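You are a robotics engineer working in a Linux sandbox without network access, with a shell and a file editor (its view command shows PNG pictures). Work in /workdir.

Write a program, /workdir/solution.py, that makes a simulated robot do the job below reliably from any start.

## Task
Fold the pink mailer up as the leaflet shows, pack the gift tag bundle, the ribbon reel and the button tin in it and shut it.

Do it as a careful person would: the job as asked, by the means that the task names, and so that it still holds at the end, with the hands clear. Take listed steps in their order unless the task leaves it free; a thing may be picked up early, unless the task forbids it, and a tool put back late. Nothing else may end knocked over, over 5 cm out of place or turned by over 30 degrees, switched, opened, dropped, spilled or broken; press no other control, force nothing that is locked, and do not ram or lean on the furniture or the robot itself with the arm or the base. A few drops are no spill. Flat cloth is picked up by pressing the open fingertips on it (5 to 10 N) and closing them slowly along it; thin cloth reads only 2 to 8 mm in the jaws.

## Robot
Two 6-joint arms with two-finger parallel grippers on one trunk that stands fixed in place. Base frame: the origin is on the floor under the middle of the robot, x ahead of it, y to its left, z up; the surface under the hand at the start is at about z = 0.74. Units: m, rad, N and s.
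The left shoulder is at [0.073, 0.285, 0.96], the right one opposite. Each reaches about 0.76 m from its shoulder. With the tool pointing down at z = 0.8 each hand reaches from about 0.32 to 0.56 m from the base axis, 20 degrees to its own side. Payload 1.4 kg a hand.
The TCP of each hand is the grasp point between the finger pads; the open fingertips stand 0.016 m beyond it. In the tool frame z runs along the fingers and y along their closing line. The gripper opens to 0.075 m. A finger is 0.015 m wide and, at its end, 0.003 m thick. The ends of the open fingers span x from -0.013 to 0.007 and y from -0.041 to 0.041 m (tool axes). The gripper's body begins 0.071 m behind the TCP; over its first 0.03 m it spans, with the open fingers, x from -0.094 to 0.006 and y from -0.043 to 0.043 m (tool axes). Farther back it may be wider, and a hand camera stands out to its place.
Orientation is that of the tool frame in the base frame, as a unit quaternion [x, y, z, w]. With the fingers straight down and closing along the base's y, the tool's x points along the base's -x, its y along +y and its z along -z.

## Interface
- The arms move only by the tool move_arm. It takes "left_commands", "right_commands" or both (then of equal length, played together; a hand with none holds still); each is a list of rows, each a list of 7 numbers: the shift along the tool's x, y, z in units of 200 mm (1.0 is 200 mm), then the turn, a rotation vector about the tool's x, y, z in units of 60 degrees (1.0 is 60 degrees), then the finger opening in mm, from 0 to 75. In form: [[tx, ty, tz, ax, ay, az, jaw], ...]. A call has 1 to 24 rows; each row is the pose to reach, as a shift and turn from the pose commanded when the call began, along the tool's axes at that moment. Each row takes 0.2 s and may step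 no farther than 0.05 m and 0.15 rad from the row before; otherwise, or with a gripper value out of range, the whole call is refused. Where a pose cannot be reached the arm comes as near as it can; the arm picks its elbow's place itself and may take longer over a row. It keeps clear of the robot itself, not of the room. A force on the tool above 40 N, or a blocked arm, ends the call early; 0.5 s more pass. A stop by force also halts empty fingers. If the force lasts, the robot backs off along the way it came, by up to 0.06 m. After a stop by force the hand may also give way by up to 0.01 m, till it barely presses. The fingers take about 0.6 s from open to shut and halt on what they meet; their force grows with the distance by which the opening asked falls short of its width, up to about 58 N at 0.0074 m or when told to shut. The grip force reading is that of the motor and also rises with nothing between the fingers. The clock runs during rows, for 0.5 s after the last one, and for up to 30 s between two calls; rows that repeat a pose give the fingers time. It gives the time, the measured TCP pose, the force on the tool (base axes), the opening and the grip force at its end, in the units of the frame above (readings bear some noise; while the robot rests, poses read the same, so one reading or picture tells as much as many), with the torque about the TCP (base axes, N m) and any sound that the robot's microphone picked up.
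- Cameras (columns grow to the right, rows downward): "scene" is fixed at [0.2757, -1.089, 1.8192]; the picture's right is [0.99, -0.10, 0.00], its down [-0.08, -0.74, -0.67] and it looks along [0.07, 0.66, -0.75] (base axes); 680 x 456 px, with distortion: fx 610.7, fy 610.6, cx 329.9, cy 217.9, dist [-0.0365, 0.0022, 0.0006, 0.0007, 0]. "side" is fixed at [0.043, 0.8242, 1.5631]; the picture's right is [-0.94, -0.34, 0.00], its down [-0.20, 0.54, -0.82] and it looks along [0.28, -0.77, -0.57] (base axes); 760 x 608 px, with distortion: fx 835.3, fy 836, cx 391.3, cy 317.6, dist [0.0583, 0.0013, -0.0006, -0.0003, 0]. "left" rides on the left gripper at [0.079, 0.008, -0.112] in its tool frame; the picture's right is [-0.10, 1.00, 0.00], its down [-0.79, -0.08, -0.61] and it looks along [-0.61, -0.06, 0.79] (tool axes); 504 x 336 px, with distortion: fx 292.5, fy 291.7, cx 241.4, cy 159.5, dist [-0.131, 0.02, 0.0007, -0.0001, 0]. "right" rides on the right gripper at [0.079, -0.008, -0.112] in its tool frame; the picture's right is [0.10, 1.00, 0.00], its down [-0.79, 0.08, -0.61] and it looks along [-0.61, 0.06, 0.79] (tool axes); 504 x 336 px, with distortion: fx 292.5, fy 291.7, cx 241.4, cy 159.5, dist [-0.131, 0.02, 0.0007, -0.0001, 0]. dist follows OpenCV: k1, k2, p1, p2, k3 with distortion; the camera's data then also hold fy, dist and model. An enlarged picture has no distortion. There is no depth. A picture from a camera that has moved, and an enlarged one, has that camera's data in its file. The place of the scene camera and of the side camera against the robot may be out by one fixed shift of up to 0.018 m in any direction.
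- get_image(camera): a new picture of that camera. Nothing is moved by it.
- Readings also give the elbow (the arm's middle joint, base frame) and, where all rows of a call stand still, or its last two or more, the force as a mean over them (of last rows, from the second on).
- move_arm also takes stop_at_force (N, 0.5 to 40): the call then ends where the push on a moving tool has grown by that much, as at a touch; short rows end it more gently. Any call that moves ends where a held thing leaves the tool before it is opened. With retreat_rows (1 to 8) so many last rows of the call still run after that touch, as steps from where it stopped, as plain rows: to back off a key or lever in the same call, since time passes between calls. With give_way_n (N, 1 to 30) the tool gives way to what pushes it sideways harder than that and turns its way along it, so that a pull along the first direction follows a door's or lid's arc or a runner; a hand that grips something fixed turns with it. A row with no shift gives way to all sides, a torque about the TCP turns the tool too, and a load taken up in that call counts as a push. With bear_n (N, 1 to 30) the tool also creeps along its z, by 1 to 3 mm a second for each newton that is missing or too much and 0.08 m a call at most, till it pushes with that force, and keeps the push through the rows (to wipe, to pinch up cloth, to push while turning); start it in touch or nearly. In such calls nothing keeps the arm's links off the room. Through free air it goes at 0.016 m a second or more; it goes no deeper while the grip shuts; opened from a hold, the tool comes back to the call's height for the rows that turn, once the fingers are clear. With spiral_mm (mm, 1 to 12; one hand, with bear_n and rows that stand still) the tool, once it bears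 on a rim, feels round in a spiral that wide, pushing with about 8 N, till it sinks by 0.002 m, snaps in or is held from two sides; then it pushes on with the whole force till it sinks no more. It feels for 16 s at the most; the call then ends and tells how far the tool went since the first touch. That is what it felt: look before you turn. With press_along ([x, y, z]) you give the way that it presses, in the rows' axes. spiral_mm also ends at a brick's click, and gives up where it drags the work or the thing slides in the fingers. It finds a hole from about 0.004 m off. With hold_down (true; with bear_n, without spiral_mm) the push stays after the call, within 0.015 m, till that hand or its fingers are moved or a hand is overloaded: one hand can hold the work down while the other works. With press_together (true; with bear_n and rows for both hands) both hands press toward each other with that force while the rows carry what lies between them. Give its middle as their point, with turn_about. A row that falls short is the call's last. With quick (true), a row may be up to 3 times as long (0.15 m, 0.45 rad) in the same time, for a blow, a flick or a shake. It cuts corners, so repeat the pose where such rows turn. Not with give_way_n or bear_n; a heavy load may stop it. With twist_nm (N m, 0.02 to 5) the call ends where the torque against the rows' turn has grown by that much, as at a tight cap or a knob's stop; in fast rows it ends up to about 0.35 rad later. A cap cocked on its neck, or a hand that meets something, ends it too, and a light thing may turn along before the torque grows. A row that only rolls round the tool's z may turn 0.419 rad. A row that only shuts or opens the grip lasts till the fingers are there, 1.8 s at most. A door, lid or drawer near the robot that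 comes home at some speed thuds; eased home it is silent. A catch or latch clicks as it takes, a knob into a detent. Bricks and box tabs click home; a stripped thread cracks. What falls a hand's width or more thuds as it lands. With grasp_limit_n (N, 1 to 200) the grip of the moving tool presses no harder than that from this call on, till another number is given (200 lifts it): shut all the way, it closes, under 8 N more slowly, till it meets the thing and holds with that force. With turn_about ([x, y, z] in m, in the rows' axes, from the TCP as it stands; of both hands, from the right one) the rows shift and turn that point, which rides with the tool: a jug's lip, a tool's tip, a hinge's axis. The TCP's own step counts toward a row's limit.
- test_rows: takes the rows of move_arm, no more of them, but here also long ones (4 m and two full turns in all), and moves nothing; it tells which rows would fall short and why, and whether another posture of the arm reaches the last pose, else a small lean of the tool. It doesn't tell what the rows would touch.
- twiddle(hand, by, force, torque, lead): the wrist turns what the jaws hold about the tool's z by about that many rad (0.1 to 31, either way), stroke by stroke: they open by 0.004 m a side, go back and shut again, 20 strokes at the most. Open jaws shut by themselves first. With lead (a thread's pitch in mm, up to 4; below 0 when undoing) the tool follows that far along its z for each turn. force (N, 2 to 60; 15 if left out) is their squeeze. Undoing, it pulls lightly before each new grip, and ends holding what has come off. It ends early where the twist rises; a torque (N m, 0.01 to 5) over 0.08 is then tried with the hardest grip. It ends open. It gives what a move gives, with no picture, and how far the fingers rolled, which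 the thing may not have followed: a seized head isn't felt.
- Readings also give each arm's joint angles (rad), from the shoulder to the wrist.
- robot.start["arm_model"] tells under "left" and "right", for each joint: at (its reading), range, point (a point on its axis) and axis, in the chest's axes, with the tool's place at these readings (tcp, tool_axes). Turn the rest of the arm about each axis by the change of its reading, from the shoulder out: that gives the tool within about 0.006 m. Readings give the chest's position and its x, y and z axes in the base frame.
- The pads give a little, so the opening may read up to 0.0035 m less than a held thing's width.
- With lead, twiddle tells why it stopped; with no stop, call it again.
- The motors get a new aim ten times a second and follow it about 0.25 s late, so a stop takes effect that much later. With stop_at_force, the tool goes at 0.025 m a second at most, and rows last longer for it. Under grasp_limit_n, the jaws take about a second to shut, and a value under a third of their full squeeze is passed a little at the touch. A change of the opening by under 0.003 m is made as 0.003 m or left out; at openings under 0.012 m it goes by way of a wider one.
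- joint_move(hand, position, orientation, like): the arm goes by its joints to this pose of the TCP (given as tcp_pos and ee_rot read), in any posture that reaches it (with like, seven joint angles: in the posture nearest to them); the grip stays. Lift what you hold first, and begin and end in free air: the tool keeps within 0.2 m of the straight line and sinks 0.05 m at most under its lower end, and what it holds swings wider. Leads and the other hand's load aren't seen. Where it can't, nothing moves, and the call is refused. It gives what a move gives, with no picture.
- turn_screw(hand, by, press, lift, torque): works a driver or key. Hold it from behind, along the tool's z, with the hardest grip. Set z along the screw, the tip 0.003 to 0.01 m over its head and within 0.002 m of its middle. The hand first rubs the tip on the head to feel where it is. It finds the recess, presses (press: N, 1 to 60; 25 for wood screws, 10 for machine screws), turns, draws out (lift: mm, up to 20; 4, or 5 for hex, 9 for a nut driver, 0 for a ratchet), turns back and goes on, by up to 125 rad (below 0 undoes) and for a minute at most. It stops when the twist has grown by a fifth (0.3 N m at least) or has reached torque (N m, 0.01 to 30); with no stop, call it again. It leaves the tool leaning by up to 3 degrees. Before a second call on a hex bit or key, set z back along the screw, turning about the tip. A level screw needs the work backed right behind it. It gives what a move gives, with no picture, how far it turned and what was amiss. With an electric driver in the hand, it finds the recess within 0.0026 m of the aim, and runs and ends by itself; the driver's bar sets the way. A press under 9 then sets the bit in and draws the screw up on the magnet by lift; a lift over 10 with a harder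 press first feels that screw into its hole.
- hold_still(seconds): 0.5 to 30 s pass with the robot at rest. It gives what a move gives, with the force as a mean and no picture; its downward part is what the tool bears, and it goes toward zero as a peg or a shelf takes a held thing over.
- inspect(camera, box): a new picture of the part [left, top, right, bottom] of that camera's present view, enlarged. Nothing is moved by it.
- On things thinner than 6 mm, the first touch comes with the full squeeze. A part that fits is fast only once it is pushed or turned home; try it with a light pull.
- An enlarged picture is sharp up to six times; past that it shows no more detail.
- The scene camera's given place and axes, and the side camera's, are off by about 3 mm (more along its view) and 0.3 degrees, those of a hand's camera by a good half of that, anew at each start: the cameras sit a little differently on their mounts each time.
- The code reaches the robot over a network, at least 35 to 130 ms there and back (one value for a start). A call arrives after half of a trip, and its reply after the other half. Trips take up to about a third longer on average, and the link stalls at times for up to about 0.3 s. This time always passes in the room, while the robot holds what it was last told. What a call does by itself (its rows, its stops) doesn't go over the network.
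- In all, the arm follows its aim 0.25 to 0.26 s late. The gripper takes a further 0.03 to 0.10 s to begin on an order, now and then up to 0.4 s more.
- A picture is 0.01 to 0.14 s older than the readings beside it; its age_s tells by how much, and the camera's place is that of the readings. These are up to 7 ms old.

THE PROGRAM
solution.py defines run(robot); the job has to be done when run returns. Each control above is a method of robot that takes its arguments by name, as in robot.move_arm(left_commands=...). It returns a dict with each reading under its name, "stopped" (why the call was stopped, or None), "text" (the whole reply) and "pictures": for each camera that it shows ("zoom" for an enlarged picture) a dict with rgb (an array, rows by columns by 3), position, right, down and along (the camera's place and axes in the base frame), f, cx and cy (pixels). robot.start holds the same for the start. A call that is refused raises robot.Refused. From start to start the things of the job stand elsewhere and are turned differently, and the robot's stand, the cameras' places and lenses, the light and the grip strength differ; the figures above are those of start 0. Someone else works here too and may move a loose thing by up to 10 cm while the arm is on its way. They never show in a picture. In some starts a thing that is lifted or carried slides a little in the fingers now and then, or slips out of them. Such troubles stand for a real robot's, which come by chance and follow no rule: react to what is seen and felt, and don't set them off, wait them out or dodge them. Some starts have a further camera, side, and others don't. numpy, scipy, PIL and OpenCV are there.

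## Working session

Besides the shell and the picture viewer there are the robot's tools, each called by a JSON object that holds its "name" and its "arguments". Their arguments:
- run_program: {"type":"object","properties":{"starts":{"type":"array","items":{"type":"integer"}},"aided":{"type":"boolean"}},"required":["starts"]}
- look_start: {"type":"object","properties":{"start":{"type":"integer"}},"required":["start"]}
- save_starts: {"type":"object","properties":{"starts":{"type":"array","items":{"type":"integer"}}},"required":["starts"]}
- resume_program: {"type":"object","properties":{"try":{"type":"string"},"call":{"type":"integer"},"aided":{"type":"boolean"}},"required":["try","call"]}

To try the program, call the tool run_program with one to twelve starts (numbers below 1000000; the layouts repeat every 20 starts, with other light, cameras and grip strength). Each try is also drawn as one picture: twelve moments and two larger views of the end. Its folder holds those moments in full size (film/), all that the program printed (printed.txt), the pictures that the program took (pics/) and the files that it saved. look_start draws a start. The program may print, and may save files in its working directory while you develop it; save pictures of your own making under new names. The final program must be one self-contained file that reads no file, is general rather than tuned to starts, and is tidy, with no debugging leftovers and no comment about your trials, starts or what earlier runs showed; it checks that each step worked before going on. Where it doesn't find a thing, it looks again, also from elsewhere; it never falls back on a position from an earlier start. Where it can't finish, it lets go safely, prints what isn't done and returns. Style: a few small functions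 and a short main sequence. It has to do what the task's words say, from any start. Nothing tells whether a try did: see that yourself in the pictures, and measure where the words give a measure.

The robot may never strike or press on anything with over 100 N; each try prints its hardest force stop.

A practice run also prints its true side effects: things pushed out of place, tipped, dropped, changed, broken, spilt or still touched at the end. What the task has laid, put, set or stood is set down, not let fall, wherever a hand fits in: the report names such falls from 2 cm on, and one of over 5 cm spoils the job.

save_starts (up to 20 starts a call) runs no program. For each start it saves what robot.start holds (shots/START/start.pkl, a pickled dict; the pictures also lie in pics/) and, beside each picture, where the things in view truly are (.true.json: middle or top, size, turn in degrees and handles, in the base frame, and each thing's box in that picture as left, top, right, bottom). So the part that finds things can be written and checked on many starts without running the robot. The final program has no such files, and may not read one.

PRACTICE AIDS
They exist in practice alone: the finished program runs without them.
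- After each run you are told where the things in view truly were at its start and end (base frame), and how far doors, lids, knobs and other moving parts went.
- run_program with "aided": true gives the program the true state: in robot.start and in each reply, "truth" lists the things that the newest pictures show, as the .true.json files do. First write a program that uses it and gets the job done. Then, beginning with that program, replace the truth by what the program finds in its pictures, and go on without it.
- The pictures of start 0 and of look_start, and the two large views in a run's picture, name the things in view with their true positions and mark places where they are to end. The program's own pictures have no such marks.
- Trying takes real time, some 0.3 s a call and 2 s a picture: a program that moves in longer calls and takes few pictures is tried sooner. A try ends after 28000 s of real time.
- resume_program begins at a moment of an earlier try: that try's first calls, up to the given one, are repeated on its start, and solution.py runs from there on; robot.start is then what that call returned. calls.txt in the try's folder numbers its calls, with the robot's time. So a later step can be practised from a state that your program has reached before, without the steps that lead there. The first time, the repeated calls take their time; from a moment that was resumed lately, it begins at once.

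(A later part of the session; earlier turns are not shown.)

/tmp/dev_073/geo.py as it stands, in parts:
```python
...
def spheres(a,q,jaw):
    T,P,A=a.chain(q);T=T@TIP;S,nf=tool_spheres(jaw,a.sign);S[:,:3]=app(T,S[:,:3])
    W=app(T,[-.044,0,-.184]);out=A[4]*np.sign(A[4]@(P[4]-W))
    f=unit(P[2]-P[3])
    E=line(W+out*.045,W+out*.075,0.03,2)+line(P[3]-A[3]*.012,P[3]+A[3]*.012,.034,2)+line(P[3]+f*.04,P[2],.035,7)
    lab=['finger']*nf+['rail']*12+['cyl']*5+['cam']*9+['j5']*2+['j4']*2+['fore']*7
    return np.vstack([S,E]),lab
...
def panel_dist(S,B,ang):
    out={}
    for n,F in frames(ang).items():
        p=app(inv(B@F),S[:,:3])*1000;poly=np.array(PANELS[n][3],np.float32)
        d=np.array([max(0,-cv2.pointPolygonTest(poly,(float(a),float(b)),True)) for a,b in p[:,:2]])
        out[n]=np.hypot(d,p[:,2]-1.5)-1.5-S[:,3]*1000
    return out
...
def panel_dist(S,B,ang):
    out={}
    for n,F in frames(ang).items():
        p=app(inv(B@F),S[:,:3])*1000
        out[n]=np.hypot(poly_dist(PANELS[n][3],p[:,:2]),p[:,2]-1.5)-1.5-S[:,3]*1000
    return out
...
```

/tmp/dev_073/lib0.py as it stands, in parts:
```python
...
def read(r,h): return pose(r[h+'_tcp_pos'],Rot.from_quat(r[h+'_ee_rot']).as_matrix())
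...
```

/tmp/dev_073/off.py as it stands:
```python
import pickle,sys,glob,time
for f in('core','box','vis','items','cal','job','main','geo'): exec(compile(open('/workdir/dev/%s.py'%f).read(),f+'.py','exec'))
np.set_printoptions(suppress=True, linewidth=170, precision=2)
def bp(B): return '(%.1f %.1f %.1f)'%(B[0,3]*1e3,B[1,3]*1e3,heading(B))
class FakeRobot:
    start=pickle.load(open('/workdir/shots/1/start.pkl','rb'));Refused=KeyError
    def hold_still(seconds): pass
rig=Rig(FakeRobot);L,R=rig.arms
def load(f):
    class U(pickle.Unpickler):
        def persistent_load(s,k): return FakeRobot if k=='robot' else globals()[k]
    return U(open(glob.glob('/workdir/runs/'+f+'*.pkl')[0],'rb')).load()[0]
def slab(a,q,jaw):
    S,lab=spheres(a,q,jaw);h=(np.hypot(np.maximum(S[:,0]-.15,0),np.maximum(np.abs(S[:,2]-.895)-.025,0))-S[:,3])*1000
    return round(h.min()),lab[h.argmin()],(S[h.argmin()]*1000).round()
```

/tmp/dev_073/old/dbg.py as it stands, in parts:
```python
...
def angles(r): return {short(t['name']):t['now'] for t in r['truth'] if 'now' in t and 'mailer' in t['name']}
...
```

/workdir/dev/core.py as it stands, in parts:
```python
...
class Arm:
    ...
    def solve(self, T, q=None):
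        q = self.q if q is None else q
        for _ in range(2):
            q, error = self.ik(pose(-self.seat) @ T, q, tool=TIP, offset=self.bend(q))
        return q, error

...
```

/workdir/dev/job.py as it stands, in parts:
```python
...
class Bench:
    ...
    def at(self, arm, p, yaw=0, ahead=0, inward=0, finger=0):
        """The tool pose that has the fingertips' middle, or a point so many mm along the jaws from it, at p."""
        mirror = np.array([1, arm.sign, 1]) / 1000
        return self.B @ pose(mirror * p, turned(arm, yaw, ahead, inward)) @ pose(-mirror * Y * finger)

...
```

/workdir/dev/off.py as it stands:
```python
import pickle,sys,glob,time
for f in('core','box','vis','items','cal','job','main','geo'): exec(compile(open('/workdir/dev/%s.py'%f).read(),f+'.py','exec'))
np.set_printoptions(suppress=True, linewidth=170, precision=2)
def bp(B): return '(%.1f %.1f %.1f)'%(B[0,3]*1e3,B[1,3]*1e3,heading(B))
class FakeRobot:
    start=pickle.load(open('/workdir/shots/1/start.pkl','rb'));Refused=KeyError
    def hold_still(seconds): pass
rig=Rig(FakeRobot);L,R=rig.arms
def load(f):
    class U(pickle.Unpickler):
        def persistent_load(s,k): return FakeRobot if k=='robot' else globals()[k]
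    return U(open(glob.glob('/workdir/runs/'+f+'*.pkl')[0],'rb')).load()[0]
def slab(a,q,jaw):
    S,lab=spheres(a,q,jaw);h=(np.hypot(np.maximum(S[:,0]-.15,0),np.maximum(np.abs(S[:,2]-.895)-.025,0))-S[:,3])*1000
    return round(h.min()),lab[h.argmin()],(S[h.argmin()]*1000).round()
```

```bash
cd /workdir
cd runs; for d in 074_* 075_*; do awk -v d=$d '/CK ck3.*fold_side/{n=0;printf "\n%s ",d} /CK ck4/{exit} /~fold_side.*w4[4-8]/{s=$0; sub(/.*:[0-9]* /,"",s); printf "%s | ",s} /STOP lock_tab/{k=1} /~fold_side.*w(9|10)\./{if(k==1){s=$0; sub(/.*:[0-9]* /,"",s); printf "%s | ",s;k=0}} /heard click/{printf "CLICK@%s ",$1} /CK ck3.*fold_side/{printf "%s ",$1}' $d/log.txt; done | cut -c1-170; cd ../dev; cat > /tmp/t.py <<'E'
exec(open('/workdir/dev/off.py').read())
j=load('075_start74/ck3_271');L,R=j.rig.arms;j.angles['back']=89
for u,dahead in((-6,0),(-14,0),(-6,6)):
  for v,z,inward,ahead,width,_,_ in [*j.OVER,*j.TUCK]:
    T=j.at(R,(u,v,z),0,ahead+dahead,inward,-width/2);q,e=R.solve(T,R.rest);S,lab=spheres(R,q,width)
    d=panel_dist(S,j.B,j.angles);print(u,dahead,(v,z),' '.join('%s=%.0f(%s)'%(k,d[k].min(),lab[d[k].argmin()]) for k in('back','lid','wingR','flap','front') if d[k].min()<22))
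E
python3 /tmp/t.py | sed 's/np.float64//g'
```

```text
074_start40 247 R (-5 -72 27) e(-2 5 2) F(-4 -2 3) w44.8 | R (-2 -86 16) e(4 4 5) F(2 4 -2) w10.6 | CLICK@277 
074_start40 325 L (-8 71 28) e(-4 -7 2) F(-4 2 3) w46.4 | L (-3 88 16) e(3 -1 5) F(1 -3 -3) w10.3 | CLICK@347 
074_start45 248 R (-2 -71 23) e(1 6 -3) F(-3 -2 4) w46.2 | R (-2 -87 8) e(4 2 -2) F(3 5 1) w10.1 | 
074_start45 310 R (-16 -87 15) e(-13 -9 -11) F(-4 -4 1) w45.1 | 
074_start45 353 R (-16 -86 14) e(-13 -9 -12) F(-6 -4 1) w45.0 | CLICK@380 
074_start45 413 L (-6 70 28) e(-3 -7 2) F(-4 2 3) w45.1 | L (-4 86 15) e(2 -3 5) F(-5 1 3) w9.3 | CLICK@435 
074_start46 243 R (-1 -87 16) e(5 3 5) F(3 6 -1) w10.0 | CLICK@273 
074_start46 321 L (-7 70 26) e(-3 -7 0) F(-5 3 4) w47.7 | L (-2 85 15) e(4 -4 4) F(3 -4 0) w10.6 | CLICK@343 
074_start49 346 R (-4 -70 30) e(-0 7 4) F(-5 -3 4) w46.2 | R (-2 -84 16) e(4 6 5) F(3 4 -1) w10.0 | CLICK@387 
074_start49 432 L (-6 69 28) e(-2 -9 3) F(-5 3 5) w45.6 | L (-2 84 17) e(4 -6 6) F(2 -4 -2) w10.5 | CLICK@454 
074_start53 259 R (-6 -71 28) e(-2 7 2) F(-5 -3 4) w46.1 | R (-5 -86 14) e(1 4 3) F(2 5 -0) w10.1 | CLICK@289 
074_start53 330 L (-4 71 28) e(-0 -7 2) F(-4 3 4) w46.3 | L (-1 84 17) e(5 -6 6) F(3 -5 -2) w10.8 | CLICK@352 
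074_start55 402 R (-8 -72 26) e(-4 5 1) F(-5 -3 4) w45.6 | R (-4 -85 16) e(2 5 5) F(3 7 -1) w10.2 | CLICK@432 
074_start55 473 L (-6 69 27) e(-3 -8 1) F(-4 3 2) w45.9 | L (-4 82 15) e(2 -8 4) F(3 -6 1) w10.5 | CLICK@495 
074_start57 211 R (-5 -72 27) e(-1 5 1) F(-4 -4 4) w47.9 | R (-2 -85 16) e(4 5 5) F(3 6 -0) w10.3 | CLICK@241 
074_start57 289 L (-6 70 27) e(-3 -7 1) F(-4 3 4) w45.8 | L (-3 85 17) e(3 -5 6) F(2 -6 -2) w10.0 | CLICK@311 
075_start61 220 R (-4 -68 30) e(-0 10 4) F(-4 -3 3) w46.3 | R (-2 -83 16) e(4 6 6) F(3 6 -1) w10.3 | CLICK@250 
075_start61 291 L (-5 70 26) e(-2 -7 0) F(-5 3 3) w46.6 | L (-2 86 14) e(4 -4 3) F(3 -4 -2) w10.6 | CLICK@301 
075_start64 237 R (-5 -70 26) e(-1 8 0) F(-4 -2 3) w45.9 | R (-3 -84 13) e(2 5 3) F(5 5 0) w10.4 | 
075_start64 283 R (-16 -86 13) e(-13 -8 -12) F(-5 -4 2) w45.4 | CLICK@287 
075_start64 322 L (-6 70 26) e(-3 -8 0) F(-4 3 3) w46.2 | CLICK@331 
075_start68 230 R (-6 -71 27) e(-2 7 2) F(-5 -3 4) w46.4 | R (-3 -86 14) e(3 3 3) F(4 5 -4) w10.5 | CLICK@248 
075_start68 289 L (-5 69 27) e(-2 -9 1) F(-5 3 4) w46.2 | L (-3 86 14) e(3 -4 3) F(-0 -5 4) w9.5 | CLICK@299 
075_start70 413 R (-6 -72 27) e(-2 5 1) F(-4 -3 3) w46.0 | R (-2 -88 16) e(4 2 5) F(4 6 -3) w9.2 | CLICK@431 
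075_start70 471 L (-4 72 27) e(-0 -5 1) F(-5 4 4) w46.1 | L (-2 84 16) e(4 -6 5) F(1 -4 -2) w10.9 | CLICK@481 
075_start71 270 R (-5 -69 29) e(-1 8 3) F(-4 -3 4) w46.2 | R (-2 -86 16) e(4 4 6) F(6 6 -2) w10.3 | CLICK@288 
075_start71 321 L (-6 70 26) e(-2 -7 0) F(-3 4 4) w46.2 | L (-3 86 13) e(3 -4 3) F(2 -5 -4) w10.3 | CLICK@331 
075_start72 250 R (-5 -73 26) e(-2 5 -0) F(-4 -3 4) w47.7 | R (-1 -86 17) e(5 4 7) F(3 4 0) w10.2 | CLICK@268 
075_start72 309 L (-6 70 27) e(-3 -8 1) F(-3 4 4) w45.6 | L (-2 85 16) e(3 -5 6) F(2 -3 -2) w10.5 | CLICK@319 
075_start74 271 R (1 -70 24) e(5 8 -2) F(-4 -3 3) w46.2 | R (0 -88 8) e(6 2 -3) F(3 5 -8) w9.2 | 
075_start74 309 R (2 -73 38) e(6 5 12) F(-5 -7 10) w46.5 | R (-5 -89 10) e(1 1 -1) F(2 5 -6) w9.8 | 
075_start74 344 R (5 -72 41) e(8 6 16) F(-7 -7 12) w44.8 | R (-8 -86 10) e(-2 4 1) F(-5 -4 2) w9.0 | 
-6 0 ((136.0), (83.0)) 
-6 0 ((110.0), (90.0)) 
-6 0 ((88.0), (90.0)) 
-6 0 ((73.0), (85.0)) 
-6 0 ((61.0), (72.0)) lid=18(finger) flap=12(finger)
-6 0 ((58.0), (49.0)) lid=6(finger) wingR=8(finger) flap=8(finger)
-6 0 ((55.0), (30.0)) lid=8(finger) wingR=5(finger) flap=11(finger) front=18(finger)
-6 0 ((55.0), (13.0)) lid=9(finger) wingR=14(finger) front=8(finger)
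-6 0 ((64.0), (10.0)) lid=9(finger) wingR=13(finger) front=6(finger)
-6 0 ((75.0), (10.0)) lid=10(finger) wingR=11(finger) front=7(finger)
-6 0 ((84.7), (11.0)) lid=10(finger) wingR=10(finger) front=7(finger)
-14 0 ((136.0), (83.0)) 
-14 0 ((110.0), (90.0)) 
-14 0 ((88.0), (90.0)) 
-14 0 ((73.0), (85.0)) 
-14 0 ((61.0), (72.0)) flap=17(finger)
-14 0 ((58.0), (49.0)) lid=14(finger) wingR=16(finger) flap=15(finger) front=21(finger)
-14 0 ((55.0), (30.0)) lid=16(finger) wingR=13(finger) flap=19(finger) front=11(finger)
-14 0 ((55.0), (13.0)) lid=17(finger) wingR=22(finger) front=2(finger)
-14 0 ((64.0), (10.0)) lid=17(finger) wingR=21(finger) front=0(finger)
-14 0 ((75.0), (10.0)) lid=18(finger) wingR=19(finger) front=-0(finger)
-14 0 ((84.7), (11.0)) lid=18(finger) wingR=18(finger) front=0(finger)
-6 6 ((136.0), (83.0)) 
-6 6 ((110.0), (90.0)) 
-6 6 ((88.0), (90.0)) 
-6 6 ((73.0), (85.0)) 
-6 6 ((61.0), (72.0)) flap=20(finger)
-6 6 ((58.0), (49.0)) lid=18(finger) wingR=18(finger) flap=18(finger)
-6 6 ((55.0), (30.0)) lid=20(finger) wingR=16(finger) flap=21(finger) front=15(finger)
-6 6 ((55.0), (13.0)) lid=20(finger) front=3(finger)
-6 6 ((64.0), (10.0)) lid=21(finger) front=2(finger)
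-6 6 ((75.0), (10.0)) lid=21(finger) front=1(finger)
-6 6 ((84.7), (11.0)) lid=22(finger) wingR=22(finger) front=1(finger)
```

```bash
cd /workdir/dev; ls -la; wc -l *.py; cat mk.sh
```

```text
total 200
drwxr-xr-x 3 agent agent  4096 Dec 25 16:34 .
drwxr-xr-x 9 agent agent  4096 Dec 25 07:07 ..
-rw-r--r-- 1 agent agent  1749 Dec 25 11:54 box.py
-rw-r--r-- 1 agent agent  7227 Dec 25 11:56 cal.py
-rw-r--r-- 1 agent agent 12601 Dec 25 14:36 core.py
-rw-r--r-- 1 agent agent  8231 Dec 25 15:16 dbg.py
-rw-r--r-- 1 agent agent  4659 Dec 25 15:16 dry.py
-rw-r--r-- 1 agent agent   211 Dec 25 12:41 dryall.sh
-rw-r--r-- 1 agent agent   337 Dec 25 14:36 ed.py
-rw-r--r-- 1 agent agent  4945 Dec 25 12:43 geo.py
-rw-r--r-- 1 agent agent  4529 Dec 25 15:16 items.py
-rw-r--r-- 1 agent agent 29253 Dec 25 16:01 job.py
-rw-r--r-- 1 agent agent   604 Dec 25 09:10 last.py
-rw-r--r-- 1 agent agent   656 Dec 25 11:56 lay.py
-rw-r--r-- 1 agent agent  4393 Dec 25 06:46 lib0.py
-rw-r--r-- 1 agent agent   566 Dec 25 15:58 lk.py
-rw-r--r-- 1 agent agent 10027 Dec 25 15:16 main.py
-rwxr-xr-x 1 agent agent   295 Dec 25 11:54 mk.sh
-rw-r--r-- 1 agent agent   720 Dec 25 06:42 mont.py
-rw-r--r-- 1 agent agent   865 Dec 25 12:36 off.py
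drwxr-xr-x 2 agent agent  4096 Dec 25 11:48 old
-rw-r--r-- 1 agent agent   964 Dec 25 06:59 plot.py
-rwxr-xr-x 1 agent agent   219 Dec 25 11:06 pr.sh
-rw-r--r-- 1 agent agent  9986 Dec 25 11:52 vis.py
-rw-r--r-- 1 agent agent  2939 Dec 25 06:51 vis0.py
-rw-r--r-- 1 agent agent   162 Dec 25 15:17 x1.py
-rw-r--r-- 1 agent agent   840 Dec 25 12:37 x2.py
-rw-r--r-- 1 agent agent   274 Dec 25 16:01 x3.py
-rw-r--r-- 1 agent agent  1602 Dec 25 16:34 x4.py
    31 box.py
   135 cal.py
   310 core.py
   146 dbg.py
    75 dry.py
     7 ed.py
    89 geo.py
    89 items.py
   544 job.py
     8 last.py
     8 lay.py
    79 lib0.py
    10 lk.py
   188 main.py
    14 mont.py
    15 off.py
    14 plot.py
   206 vis.py
    48 vis0.py
     2 x1.py
    16 x2.py
     8 x3.py
    28 x4.py
  2070 total
#!/bin/bash
# dev build: mk.sh [extra.py ...]; final build: mk.sh final
cd /workdir/dev
if [ "$1" = final ]; then cat core.py box.py vis.py items.py cal.py job.py main.py > /workdir/solution.py
else cat core.py box.py vis.py items.py cal.py job.py main.py dbg.py "$@" > /workdir/solution.py; fi
```

```bash
cd /workdir/dev; cat core.py box.py
```

```text
import re
from contextlib import suppress
import numpy as np
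import cv2
from scipy.optimize import least_squares

X, Y, Z = np.eye(3)
SIDES = ('left', 'right')
DOWN = np.diag([-1., 1, -1])


def unit(v):
    v = np.asarray(v, float)
    return v / np.linalg.norm(v)


def expm(v):
    return cv2.Rodrigues(np.asarray(v, float))[0]


def logm(R):
    return cv2.Rodrigues(np.ascontiguousarray(R[:3, :3]))[0].ravel()


def rot(axis, deg):
    return expm(unit(axis) * np.radians(deg))


def pose(p=(0, 0, 0), R=np.eye(3)):
    T = np.eye(4)
    T[:3, :3], T[:3, 3] = R, p
    return T


def inv(T):
    return pose(-T[:3, :3].T @ T[:3, 3], T[:3, :3].T)


def app(T, p):
    return np.asarray(p, float) @ T[:3, :3].T + T[:3, 3]


def about(point, R):
    return pose(point - R @ point, R)


def nudge(x, centre=np.zeros(3)):
    return pose(x[:3]) @ about(centre, expm(x[3:6]))


def blend(A, B, s):
    return pose(A[:3, 3] + s * (B[:3, 3] - A[:3, 3]), A[:3, :3] @ expm(s * logm(inv(A) @ B)))


def gap(A, B):
    return np.linalg.norm(B[:3, 3] - A[:3, 3]), np.linalg.norm(logm(inv(A) @ B))


def heading(T):
    return np.degrees(logm(T)[2])


def spread(poses, step, turn):
    """Places along a list of poses, counted in poses, that lie at most a step and a turn apart."""
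    counts = [max(1, int(np.ceil(max(np.divide(gap(A, B), (step, turn))) - 1e-6))) for A, B in zip(poses, poses[1:])]
    return np.concatenate([i + np.arange(1, n + 1) / n for i, n in enumerate(counts)])


def between(poses, s):
    i = min(int(s), len(poses) - 2)
    return blend(poses[i], poses[i + 1], s - i)


def divide(A, targets, step, turn):
    return [between([A] + targets, s) for s in spread([A] + targets, step, turn)]


def quat_matrix(q):
    q = unit(q)
    return expm(unit(q[:3]) * 2 * np.arccos(np.clip(q[3], -1, 1)))


class Failed(Exception):
    pass


class Halted(Failed):
    pass


JOINTS = [0, 1, 3, 4, 5, 6]
STIFF = np.array([80., 80, 80, 10, 10, 10])
FLEX = np.array([0, 0.04, 0.06, 0.12, 0.12, 0])
BORNE = np.triu(np.ones((4, 4)))[[0, 0, 1, 2, 3, 3]] * [14.4, 9.6, 4.6, 9.3]
TIP = pose([0, 0, 0.016])
MARGIN = np.array([0.08, 0.08, 0.08, 0.15, 0.1, 0.1])


class Arm:
    load = np.zeros(6)

    def __init__(self, start, side):
        m = start['arm_model'][side]
        chest = np.array(start['chest position'])
        self.side, self.tag, self.sign = side, side[0].upper(), 1 if side == 'left' else -1
        self.rest = np.radians([-10 * self.sign, 50, 90, 40, 90, 0])
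        self.zero = np.array(m['at'])[JOINTS]
        self.range = np.array(m['range'])[JOINTS]
        self.points = np.array(m['point'])[JOINTS] + chest
        self.axes = np.array([unit(m['axis'][j]) for j in JOINTS])
        self.home = pose(np.array(m['tcp']) + chest, expm(logm(np.array(m['tool_axes']).T)))
        self.offset, self.seat = np.zeros(6), np.zeros(3)
        self.mount = np.eye(4)
        self.trim = np.zeros((2, 6))
        self.jaw = 1000 * start[side + '_finger_gap']
        self.update(start)
        self.cmd, self.qc = self.read.copy(), self.q.copy()
        self.goal = self.tip()

    def update(self, reply):
        s = self.side
        self.read = pose(reply[s + '_tcp_pos'], quat_matrix(reply[s + '_ee_rot']))
        self.q = np.array(reply[s + '_joint angles'])[JOINTS]
        self.q = (self.q + self.ik(self.read, self.q, limits=False)[0]) / 2
        self.force = np.array(reply[s + '_contact_force'])
        self.width = 1000 * reply[s + '_finger_gap']

    def row(self, T, jaw):
        D = inv(self.cmd) @ T
        return [float(x) for x in (*D[:3, 3] / 0.2, *logm(D) / np.radians(60), np.clip(jaw, 0, 75))]

    def chain(self, q):
        T, P, A = np.eye(4), [], []
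        for p, a, d in zip(self.points, self.axes, q - self.zero):
            P.append(app(T, p))
            A.append(T[:3, :3] @ a)
            T = T @ about(p, expm(a * d))
        return T @ self.home, np.array(P), np.array(A)

    def fk(self, q):
        return self.chain(q)[0]

    def ik(self, T, q, limits=True, tool=np.eye(4), offset=0):
        """Joint angles for a pose; at a joint's end the place is kept and the turn gives."""
        w = np.array([1, 1, 1, .03, .03, .03])
        lo, hi = self.range[:, 0] + MARGIN, self.range[:, 1] - MARGIN
        for _ in range(50):
            C, P, A = self.chain(q + offset)
            C = C @ tool
            e = np.r_[T[:3, 3] - C[:3, 3], logm(T[:3, :3] @ C[:3, :3].T)] * w
            J = np.vstack([np.cross(A, C[:3, 3] - P).T, A.T]) * w[:, None]
            d = np.linalg.solve(J.T @ J + 5e-6 * np.eye(6), J.T @ e)
            if limits:
                J[:, ((q <= lo) & (d < 0)) | ((q >= hi) & (d > 0))] = 0
                d = np.linalg.solve(J.T @ J + 5e-6 * np.eye(6), J.T @ e)
            if np.abs(d).max() < 2e-4:
                break
            q = q + d * min(1, 0.3 / np.abs(d).max())
            if limits:
                q = np.clip(q, lo, hi)
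        return q, (np.linalg.norm(e[:3]), np.linalg.norm(e[3:]) / w[3])

    def weight(self, q):
        """The moment of the arm's own weight on each joint."""
        T, P, A = self.chain(q)
        places = np.array([(P[1] + P[2]) / 2, (P[2] + P[3]) / 2, (P[3] + P[4]) / 2, app(T, [-.044, 0, -.11])])
        d = places - P[:, None]
        return ((A[:, 1:2] * d[..., 0] - A[:, :1] * d[..., 1]) * BORNE).sum(1)

    def bend(self, q):
        return self.offset + FLEX * self.weight(q) / STIFF

    def true(self, q):
        return pose(self.seat) @ self.fk(q + self.bend(q))

    def tip(self, q=None):
        return self.true(self.q if q is None else q) @ TIP

    def solve(self, T, q=None):
        q = self.q if q is None else q
        for _ in range(2):
            q, error = self.ik(pose(-self.seat) @ T, q, tool=TIP, offset=self.bend(q))
        return q, error

    def lag(self, q):
        """How far each joint trails its command, going down and going up; friction grows with the weight borne."""
        width = np.array([0.38, 0.43, 0.4, 1.45, 1.2, 1.05]) + 0.125 * np.abs(self.weight(q)) * [0, 1, 1, 0, 0, 0]
        return np.radians(np.array([-width, width]) + [0, -0.12, -0.14, 0, 0, 0]) + self.trim

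    def plan(self, path, push):
        """Joint commands that carry the fingertip along path despite the joints' friction."""
        out, q, at = [], self.q, self.q.copy()
        for T, F in zip(path, push):
            q, e = self.solve(T, q)
            if e[0] > 0.004 or e[1] > 0.6:
                raise Halted('the %s hand cannot reach %s' % (self.side, T[:3, 3].round(3)))
            s = np.clip((q - at) / np.radians(0.35), -1, 1)
            _, P, A = self.chain(q)
            load = (np.cross(A, T[:3, 3] - self.seat - P) @ F[:3] + A @ F[3:]) / STIFF * 1.12
            lag = self.lag(q)
            at = np.where(np.abs(s) == 1, q, at)
            out.append(q + lag.mean(0) + s * (lag[1] - lag[0]) / 2 + load)
        self.want, self.way, self.load = q, s, F
        return out


class Rig:
    def __init__(self, robot):
        self.robot = robot
        self.arms = [Arm(robot.start, s) for s in SIDES]
        self.clicks = 0

    def play(self, commands, jaws={}, carry=False, **options):
        """Sends joint commands {arm: [q, ...]} of equal length as rows. False: a touch or a slip ended it early."""
        arms = list(commands)
        todo = [{a: (a.fk(q[i]), jaws[a][i] if a in jaws else a.jaw) for a, q in commands.items()} for i in range(len(commands[arms[0]]))]
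        while todo:
            rows, last = [], {a: a.cmd for a in arms}
            for i, aim in enumerate(todo):
                k = max(int(max(np.divide(gap(last[a], aim[a][0]), (0.049, 0.147)))) + 1 for a in arms)
                if len(rows) + k > 24:
                    break
                rows += [(i, {a: (blend(last[a], aim[a][0], (j + 1) / k), aim[a][1]) for a in arms}) for j in range(k)]
                last = {a: aim[a][0] for a in arms}
            reply = self.robot.move_arm(**{a.side + '_commands': [a.row(*r[a]) for _, r in rows] for a in arms}, **options)
            for a in self.arms:
                a.update(reply)
            self.clicks += 'click' in str(reply.get('heard'))
            stop = reply['stopped'] or next((k for k in reply if 'out of reach' in k), None)
            done = min(int(re.search(r'row (\d+)', stop + ' row 99')[1]), len(rows)) if stop else len(rows)
            for a in arms:
                a.cmd, a.jaw = rows[done - 1][1][a]
                a.qc = commands[a][-1]
            todo = todo[rows[done - 1][0] + 1:]
            if stop:
                for a in arms:
                    a.cmd, a.qc = a.read.copy(), a.q.copy()
                if carry or 'left the tool' not in stop:
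                    for a in arms:
                        a.goal, a.load = a.tip(), np.zeros(6)
                    if 'stop_at_force' in options or 'left the tool' in stop:
                        return False
                    raise Halted('a move was cut short')
                if not todo:
                    return self.play({a: q[-1:] for a, q in commands.items()}, **options)
        for a in arms:
            a.qc = commands[a][-1]
        return True

    def move(self, paths, step=0.035, turn=0.12, jaw={}, push={}, free=False, wait=0, **options):
        """Carries each arm's fingertip through its poses; jaw is an opening or one per pose, push a force on the work."""
        paths = {a: [a.goal] + (p if isinstance(p, list) else [p]) for a, p in paths.items()}
        places = {a: spread(p, step, turn) for a, p in paths.items()}
        n = max(map(len, places.values()))
        before, commands, jaws = {a: a.q for a in paths}, {}, {}
        for a, p in paths.items():
            s = np.interp(np.linspace(0, 1, n + 1)[1:], np.linspace(0, 1, len(places[a]) + 1), np.r_[0, places[a]])
            dense = [between(p, x) for x in s]
            loads = [a.load] + (push[a] if isinstance(push.get(a), list) else [push.get(a, np.zeros(6))] * (len(p) - 1))
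            loads = np.array([np.r_[F, np.zeros(6 - len(F))] for F in loads])
            commands[a] = a.plan(dense, np.array([np.interp(s, range(len(p)), F) for F in loads.T]).T)
            j = jaw.get(a, a.jaw)
            jaws[a] = list(np.interp(s, range(len(p)), [a.jaw, *j])) if np.ndim(j) else [j] * n
            commands[a] += commands[a][-1:] * wait
            jaws[a] += jaws[a][-1:] * wait
        for a, p in paths.items():
            a.goal = p[-1]
        ok = self.play(commands, jaws, **options)
        if ok and free:
            for a in paths:
                for j in np.flatnonzero((np.abs(a.way) == 1) & ((a.q - before[a]) * a.way > np.radians(0.3))):
                    k = int(a.way[j] > 0)
                    a.trim[k, j] += 0.15 * np.clip(a.qc[j] - a.q[j] - a.lag(a.q)[k, j], -0.01, 0.01)
        return ok

    def jaws(self, arm, opening, rows=2, **options):
        """Opens or shuts a hand where it stands."""
        self.play({arm: [arm.qc] * rows}, {arm: [opening] * rows}, **options)

    def settle(self, arms, tol=0.0015, tries=3):
        for _ in range(tries):
            off = [a for a in arms if gap(a.tip(), a.goal)[0] > tol]
            if not off:
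                return
            commands = {}
            for a in off:
                T, P, A = a.chain(a.q + a.offset)
                p = a.tip()[:3, 3]
                J = np.cross(A, p - a.seat - P).T
                held, lag = a.qc - a.q, a.lag(a.q)
                e = a.solve(a.goal)[0] - a.q
                w = np.where(np.abs(e) > np.radians(0.2), 1, 0.05) * np.array([1, .6, .6, 1.5, 2, 0])
                e = w * np.linalg.solve(J @ (J * w).T + 1e-4 * np.eye(3), a.goal[:3, 3] - p).dot(J)
                e *= min(1, 0.025 / np.abs(e).max())
                s = np.sign(e) * (np.abs(e) > np.radians(0.08))
                lead = np.where(s > 0, np.maximum(lag[1], held), np.minimum(lag[0], held))
                aim = np.where(s != 0, a.q + 0.75 * e + lead, a.q + 0.7 * held)
                commands[a] = [aim - 0.25 * s * np.abs(lead - held), aim]
            self.play(commands)


def project(cam, P):
    V = (np.asarray(P, float) - cam['position']) @ np.array([cam['right'], cam['down'], cam['along']]).T
    x, y = V[..., 0] / V[..., 2], V[..., 1] / V[..., 2]
    if 'dist' in cam:
        k1, k2, p1, p2, k3 = cam['dist']
        r = x * x + y * y
        g = 1 + k1 * r + k2 * r * r + k3 * r ** 3
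        x, y = x * g + 2 * p1 * x * y + p2 * (r + 2 * x * x), y * g + p1 * (r + 2 * y * y) + 2 * p2 * x * y
    return np.stack([cam['f'] * x + cam['cx'], cam.get('fy', cam['f']) * y + cam['cy']], -1)


def mirrored(half):
    return half + [(u, -v) for u, v in half[::-1]]


CARD = 0.003
PANELS = {
    'base': (None, (51.3, 0), (-1, 0), mirrored([(-51.3, 93.2), (51.3, 93.2)])),
    'front': ('base', (-51.3, 0), (-1, 0), mirrored([(-94.2, 0), (-95.6, 5.3), (-99.4, 9.1), (-104.7, 10.5), (-104.7, 91), (-51.3, 91)])[:-1]),
    'back': ('base', (51.3, 0), (1, 0), mirrored([(51.3, 91), (104.7, 91)])),
    'lid': ('back', (104.7, 0), (1, 0), mirrored([(104.7, 83), (205, 83)])),
    'flap': ('lid', (204, 0), (1, 0), mirrored([(204, 78), (230, 78), (241, 75), (249, 67), (252, 56)]))}
for tag, s in (('L', 1), ('R', -1)):
    ear = [(102.2, 90), (100.5, 112.7), (86, 138), (57.3, 138), (54.3, 134.3), (54.3, 90)]
    for name, parent, hinge, outline in (
            ('front ear', 'front', 90, [(-u, v) for u, v in ear]),
            ('back ear', 'back', 90, ear),
            ('outer', 'base', 93.2, [(-53.2, 93.2), (-53.2, 146.3), (53.2, 146.3), (53.2, 93.2)]),
            ('top', 'outer' + tag, 146.3, [(-49, 146.3), (-49, 153.3), (49, 153.3), (49, 146.3)]),
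            ('inner', 'top' + tag, 153.3, [(-49, 153.3), (-46, 204.7), (46, 204.7), (49, 153.3)]),
            ('wing', 'lid', 82, [(108.7, 82), (111, 94.3), (119, 105), (133.8, 116.5), (150, 125.8), (183.5, 125.8), (198, 82)])):
        PANELS[name + tag] = (parent, (0, s * hinge), (0, s), [(u, s * v) for u, v in outline])


def frames(angles):
    """Where each panel lies in the mailer's frame for these hinge angles (degrees); the base's own is its tilt off the table."""
    F = {}
    for name, (parent, hinge, out, _) in PANELS.items():
        F[name] = F.get(parent, np.eye(4)) @ about(np.r_[hinge, 1.5] / 1000, rot(np.cross([*out, 0], Z), angles.get(name, 0)))
    return F
```

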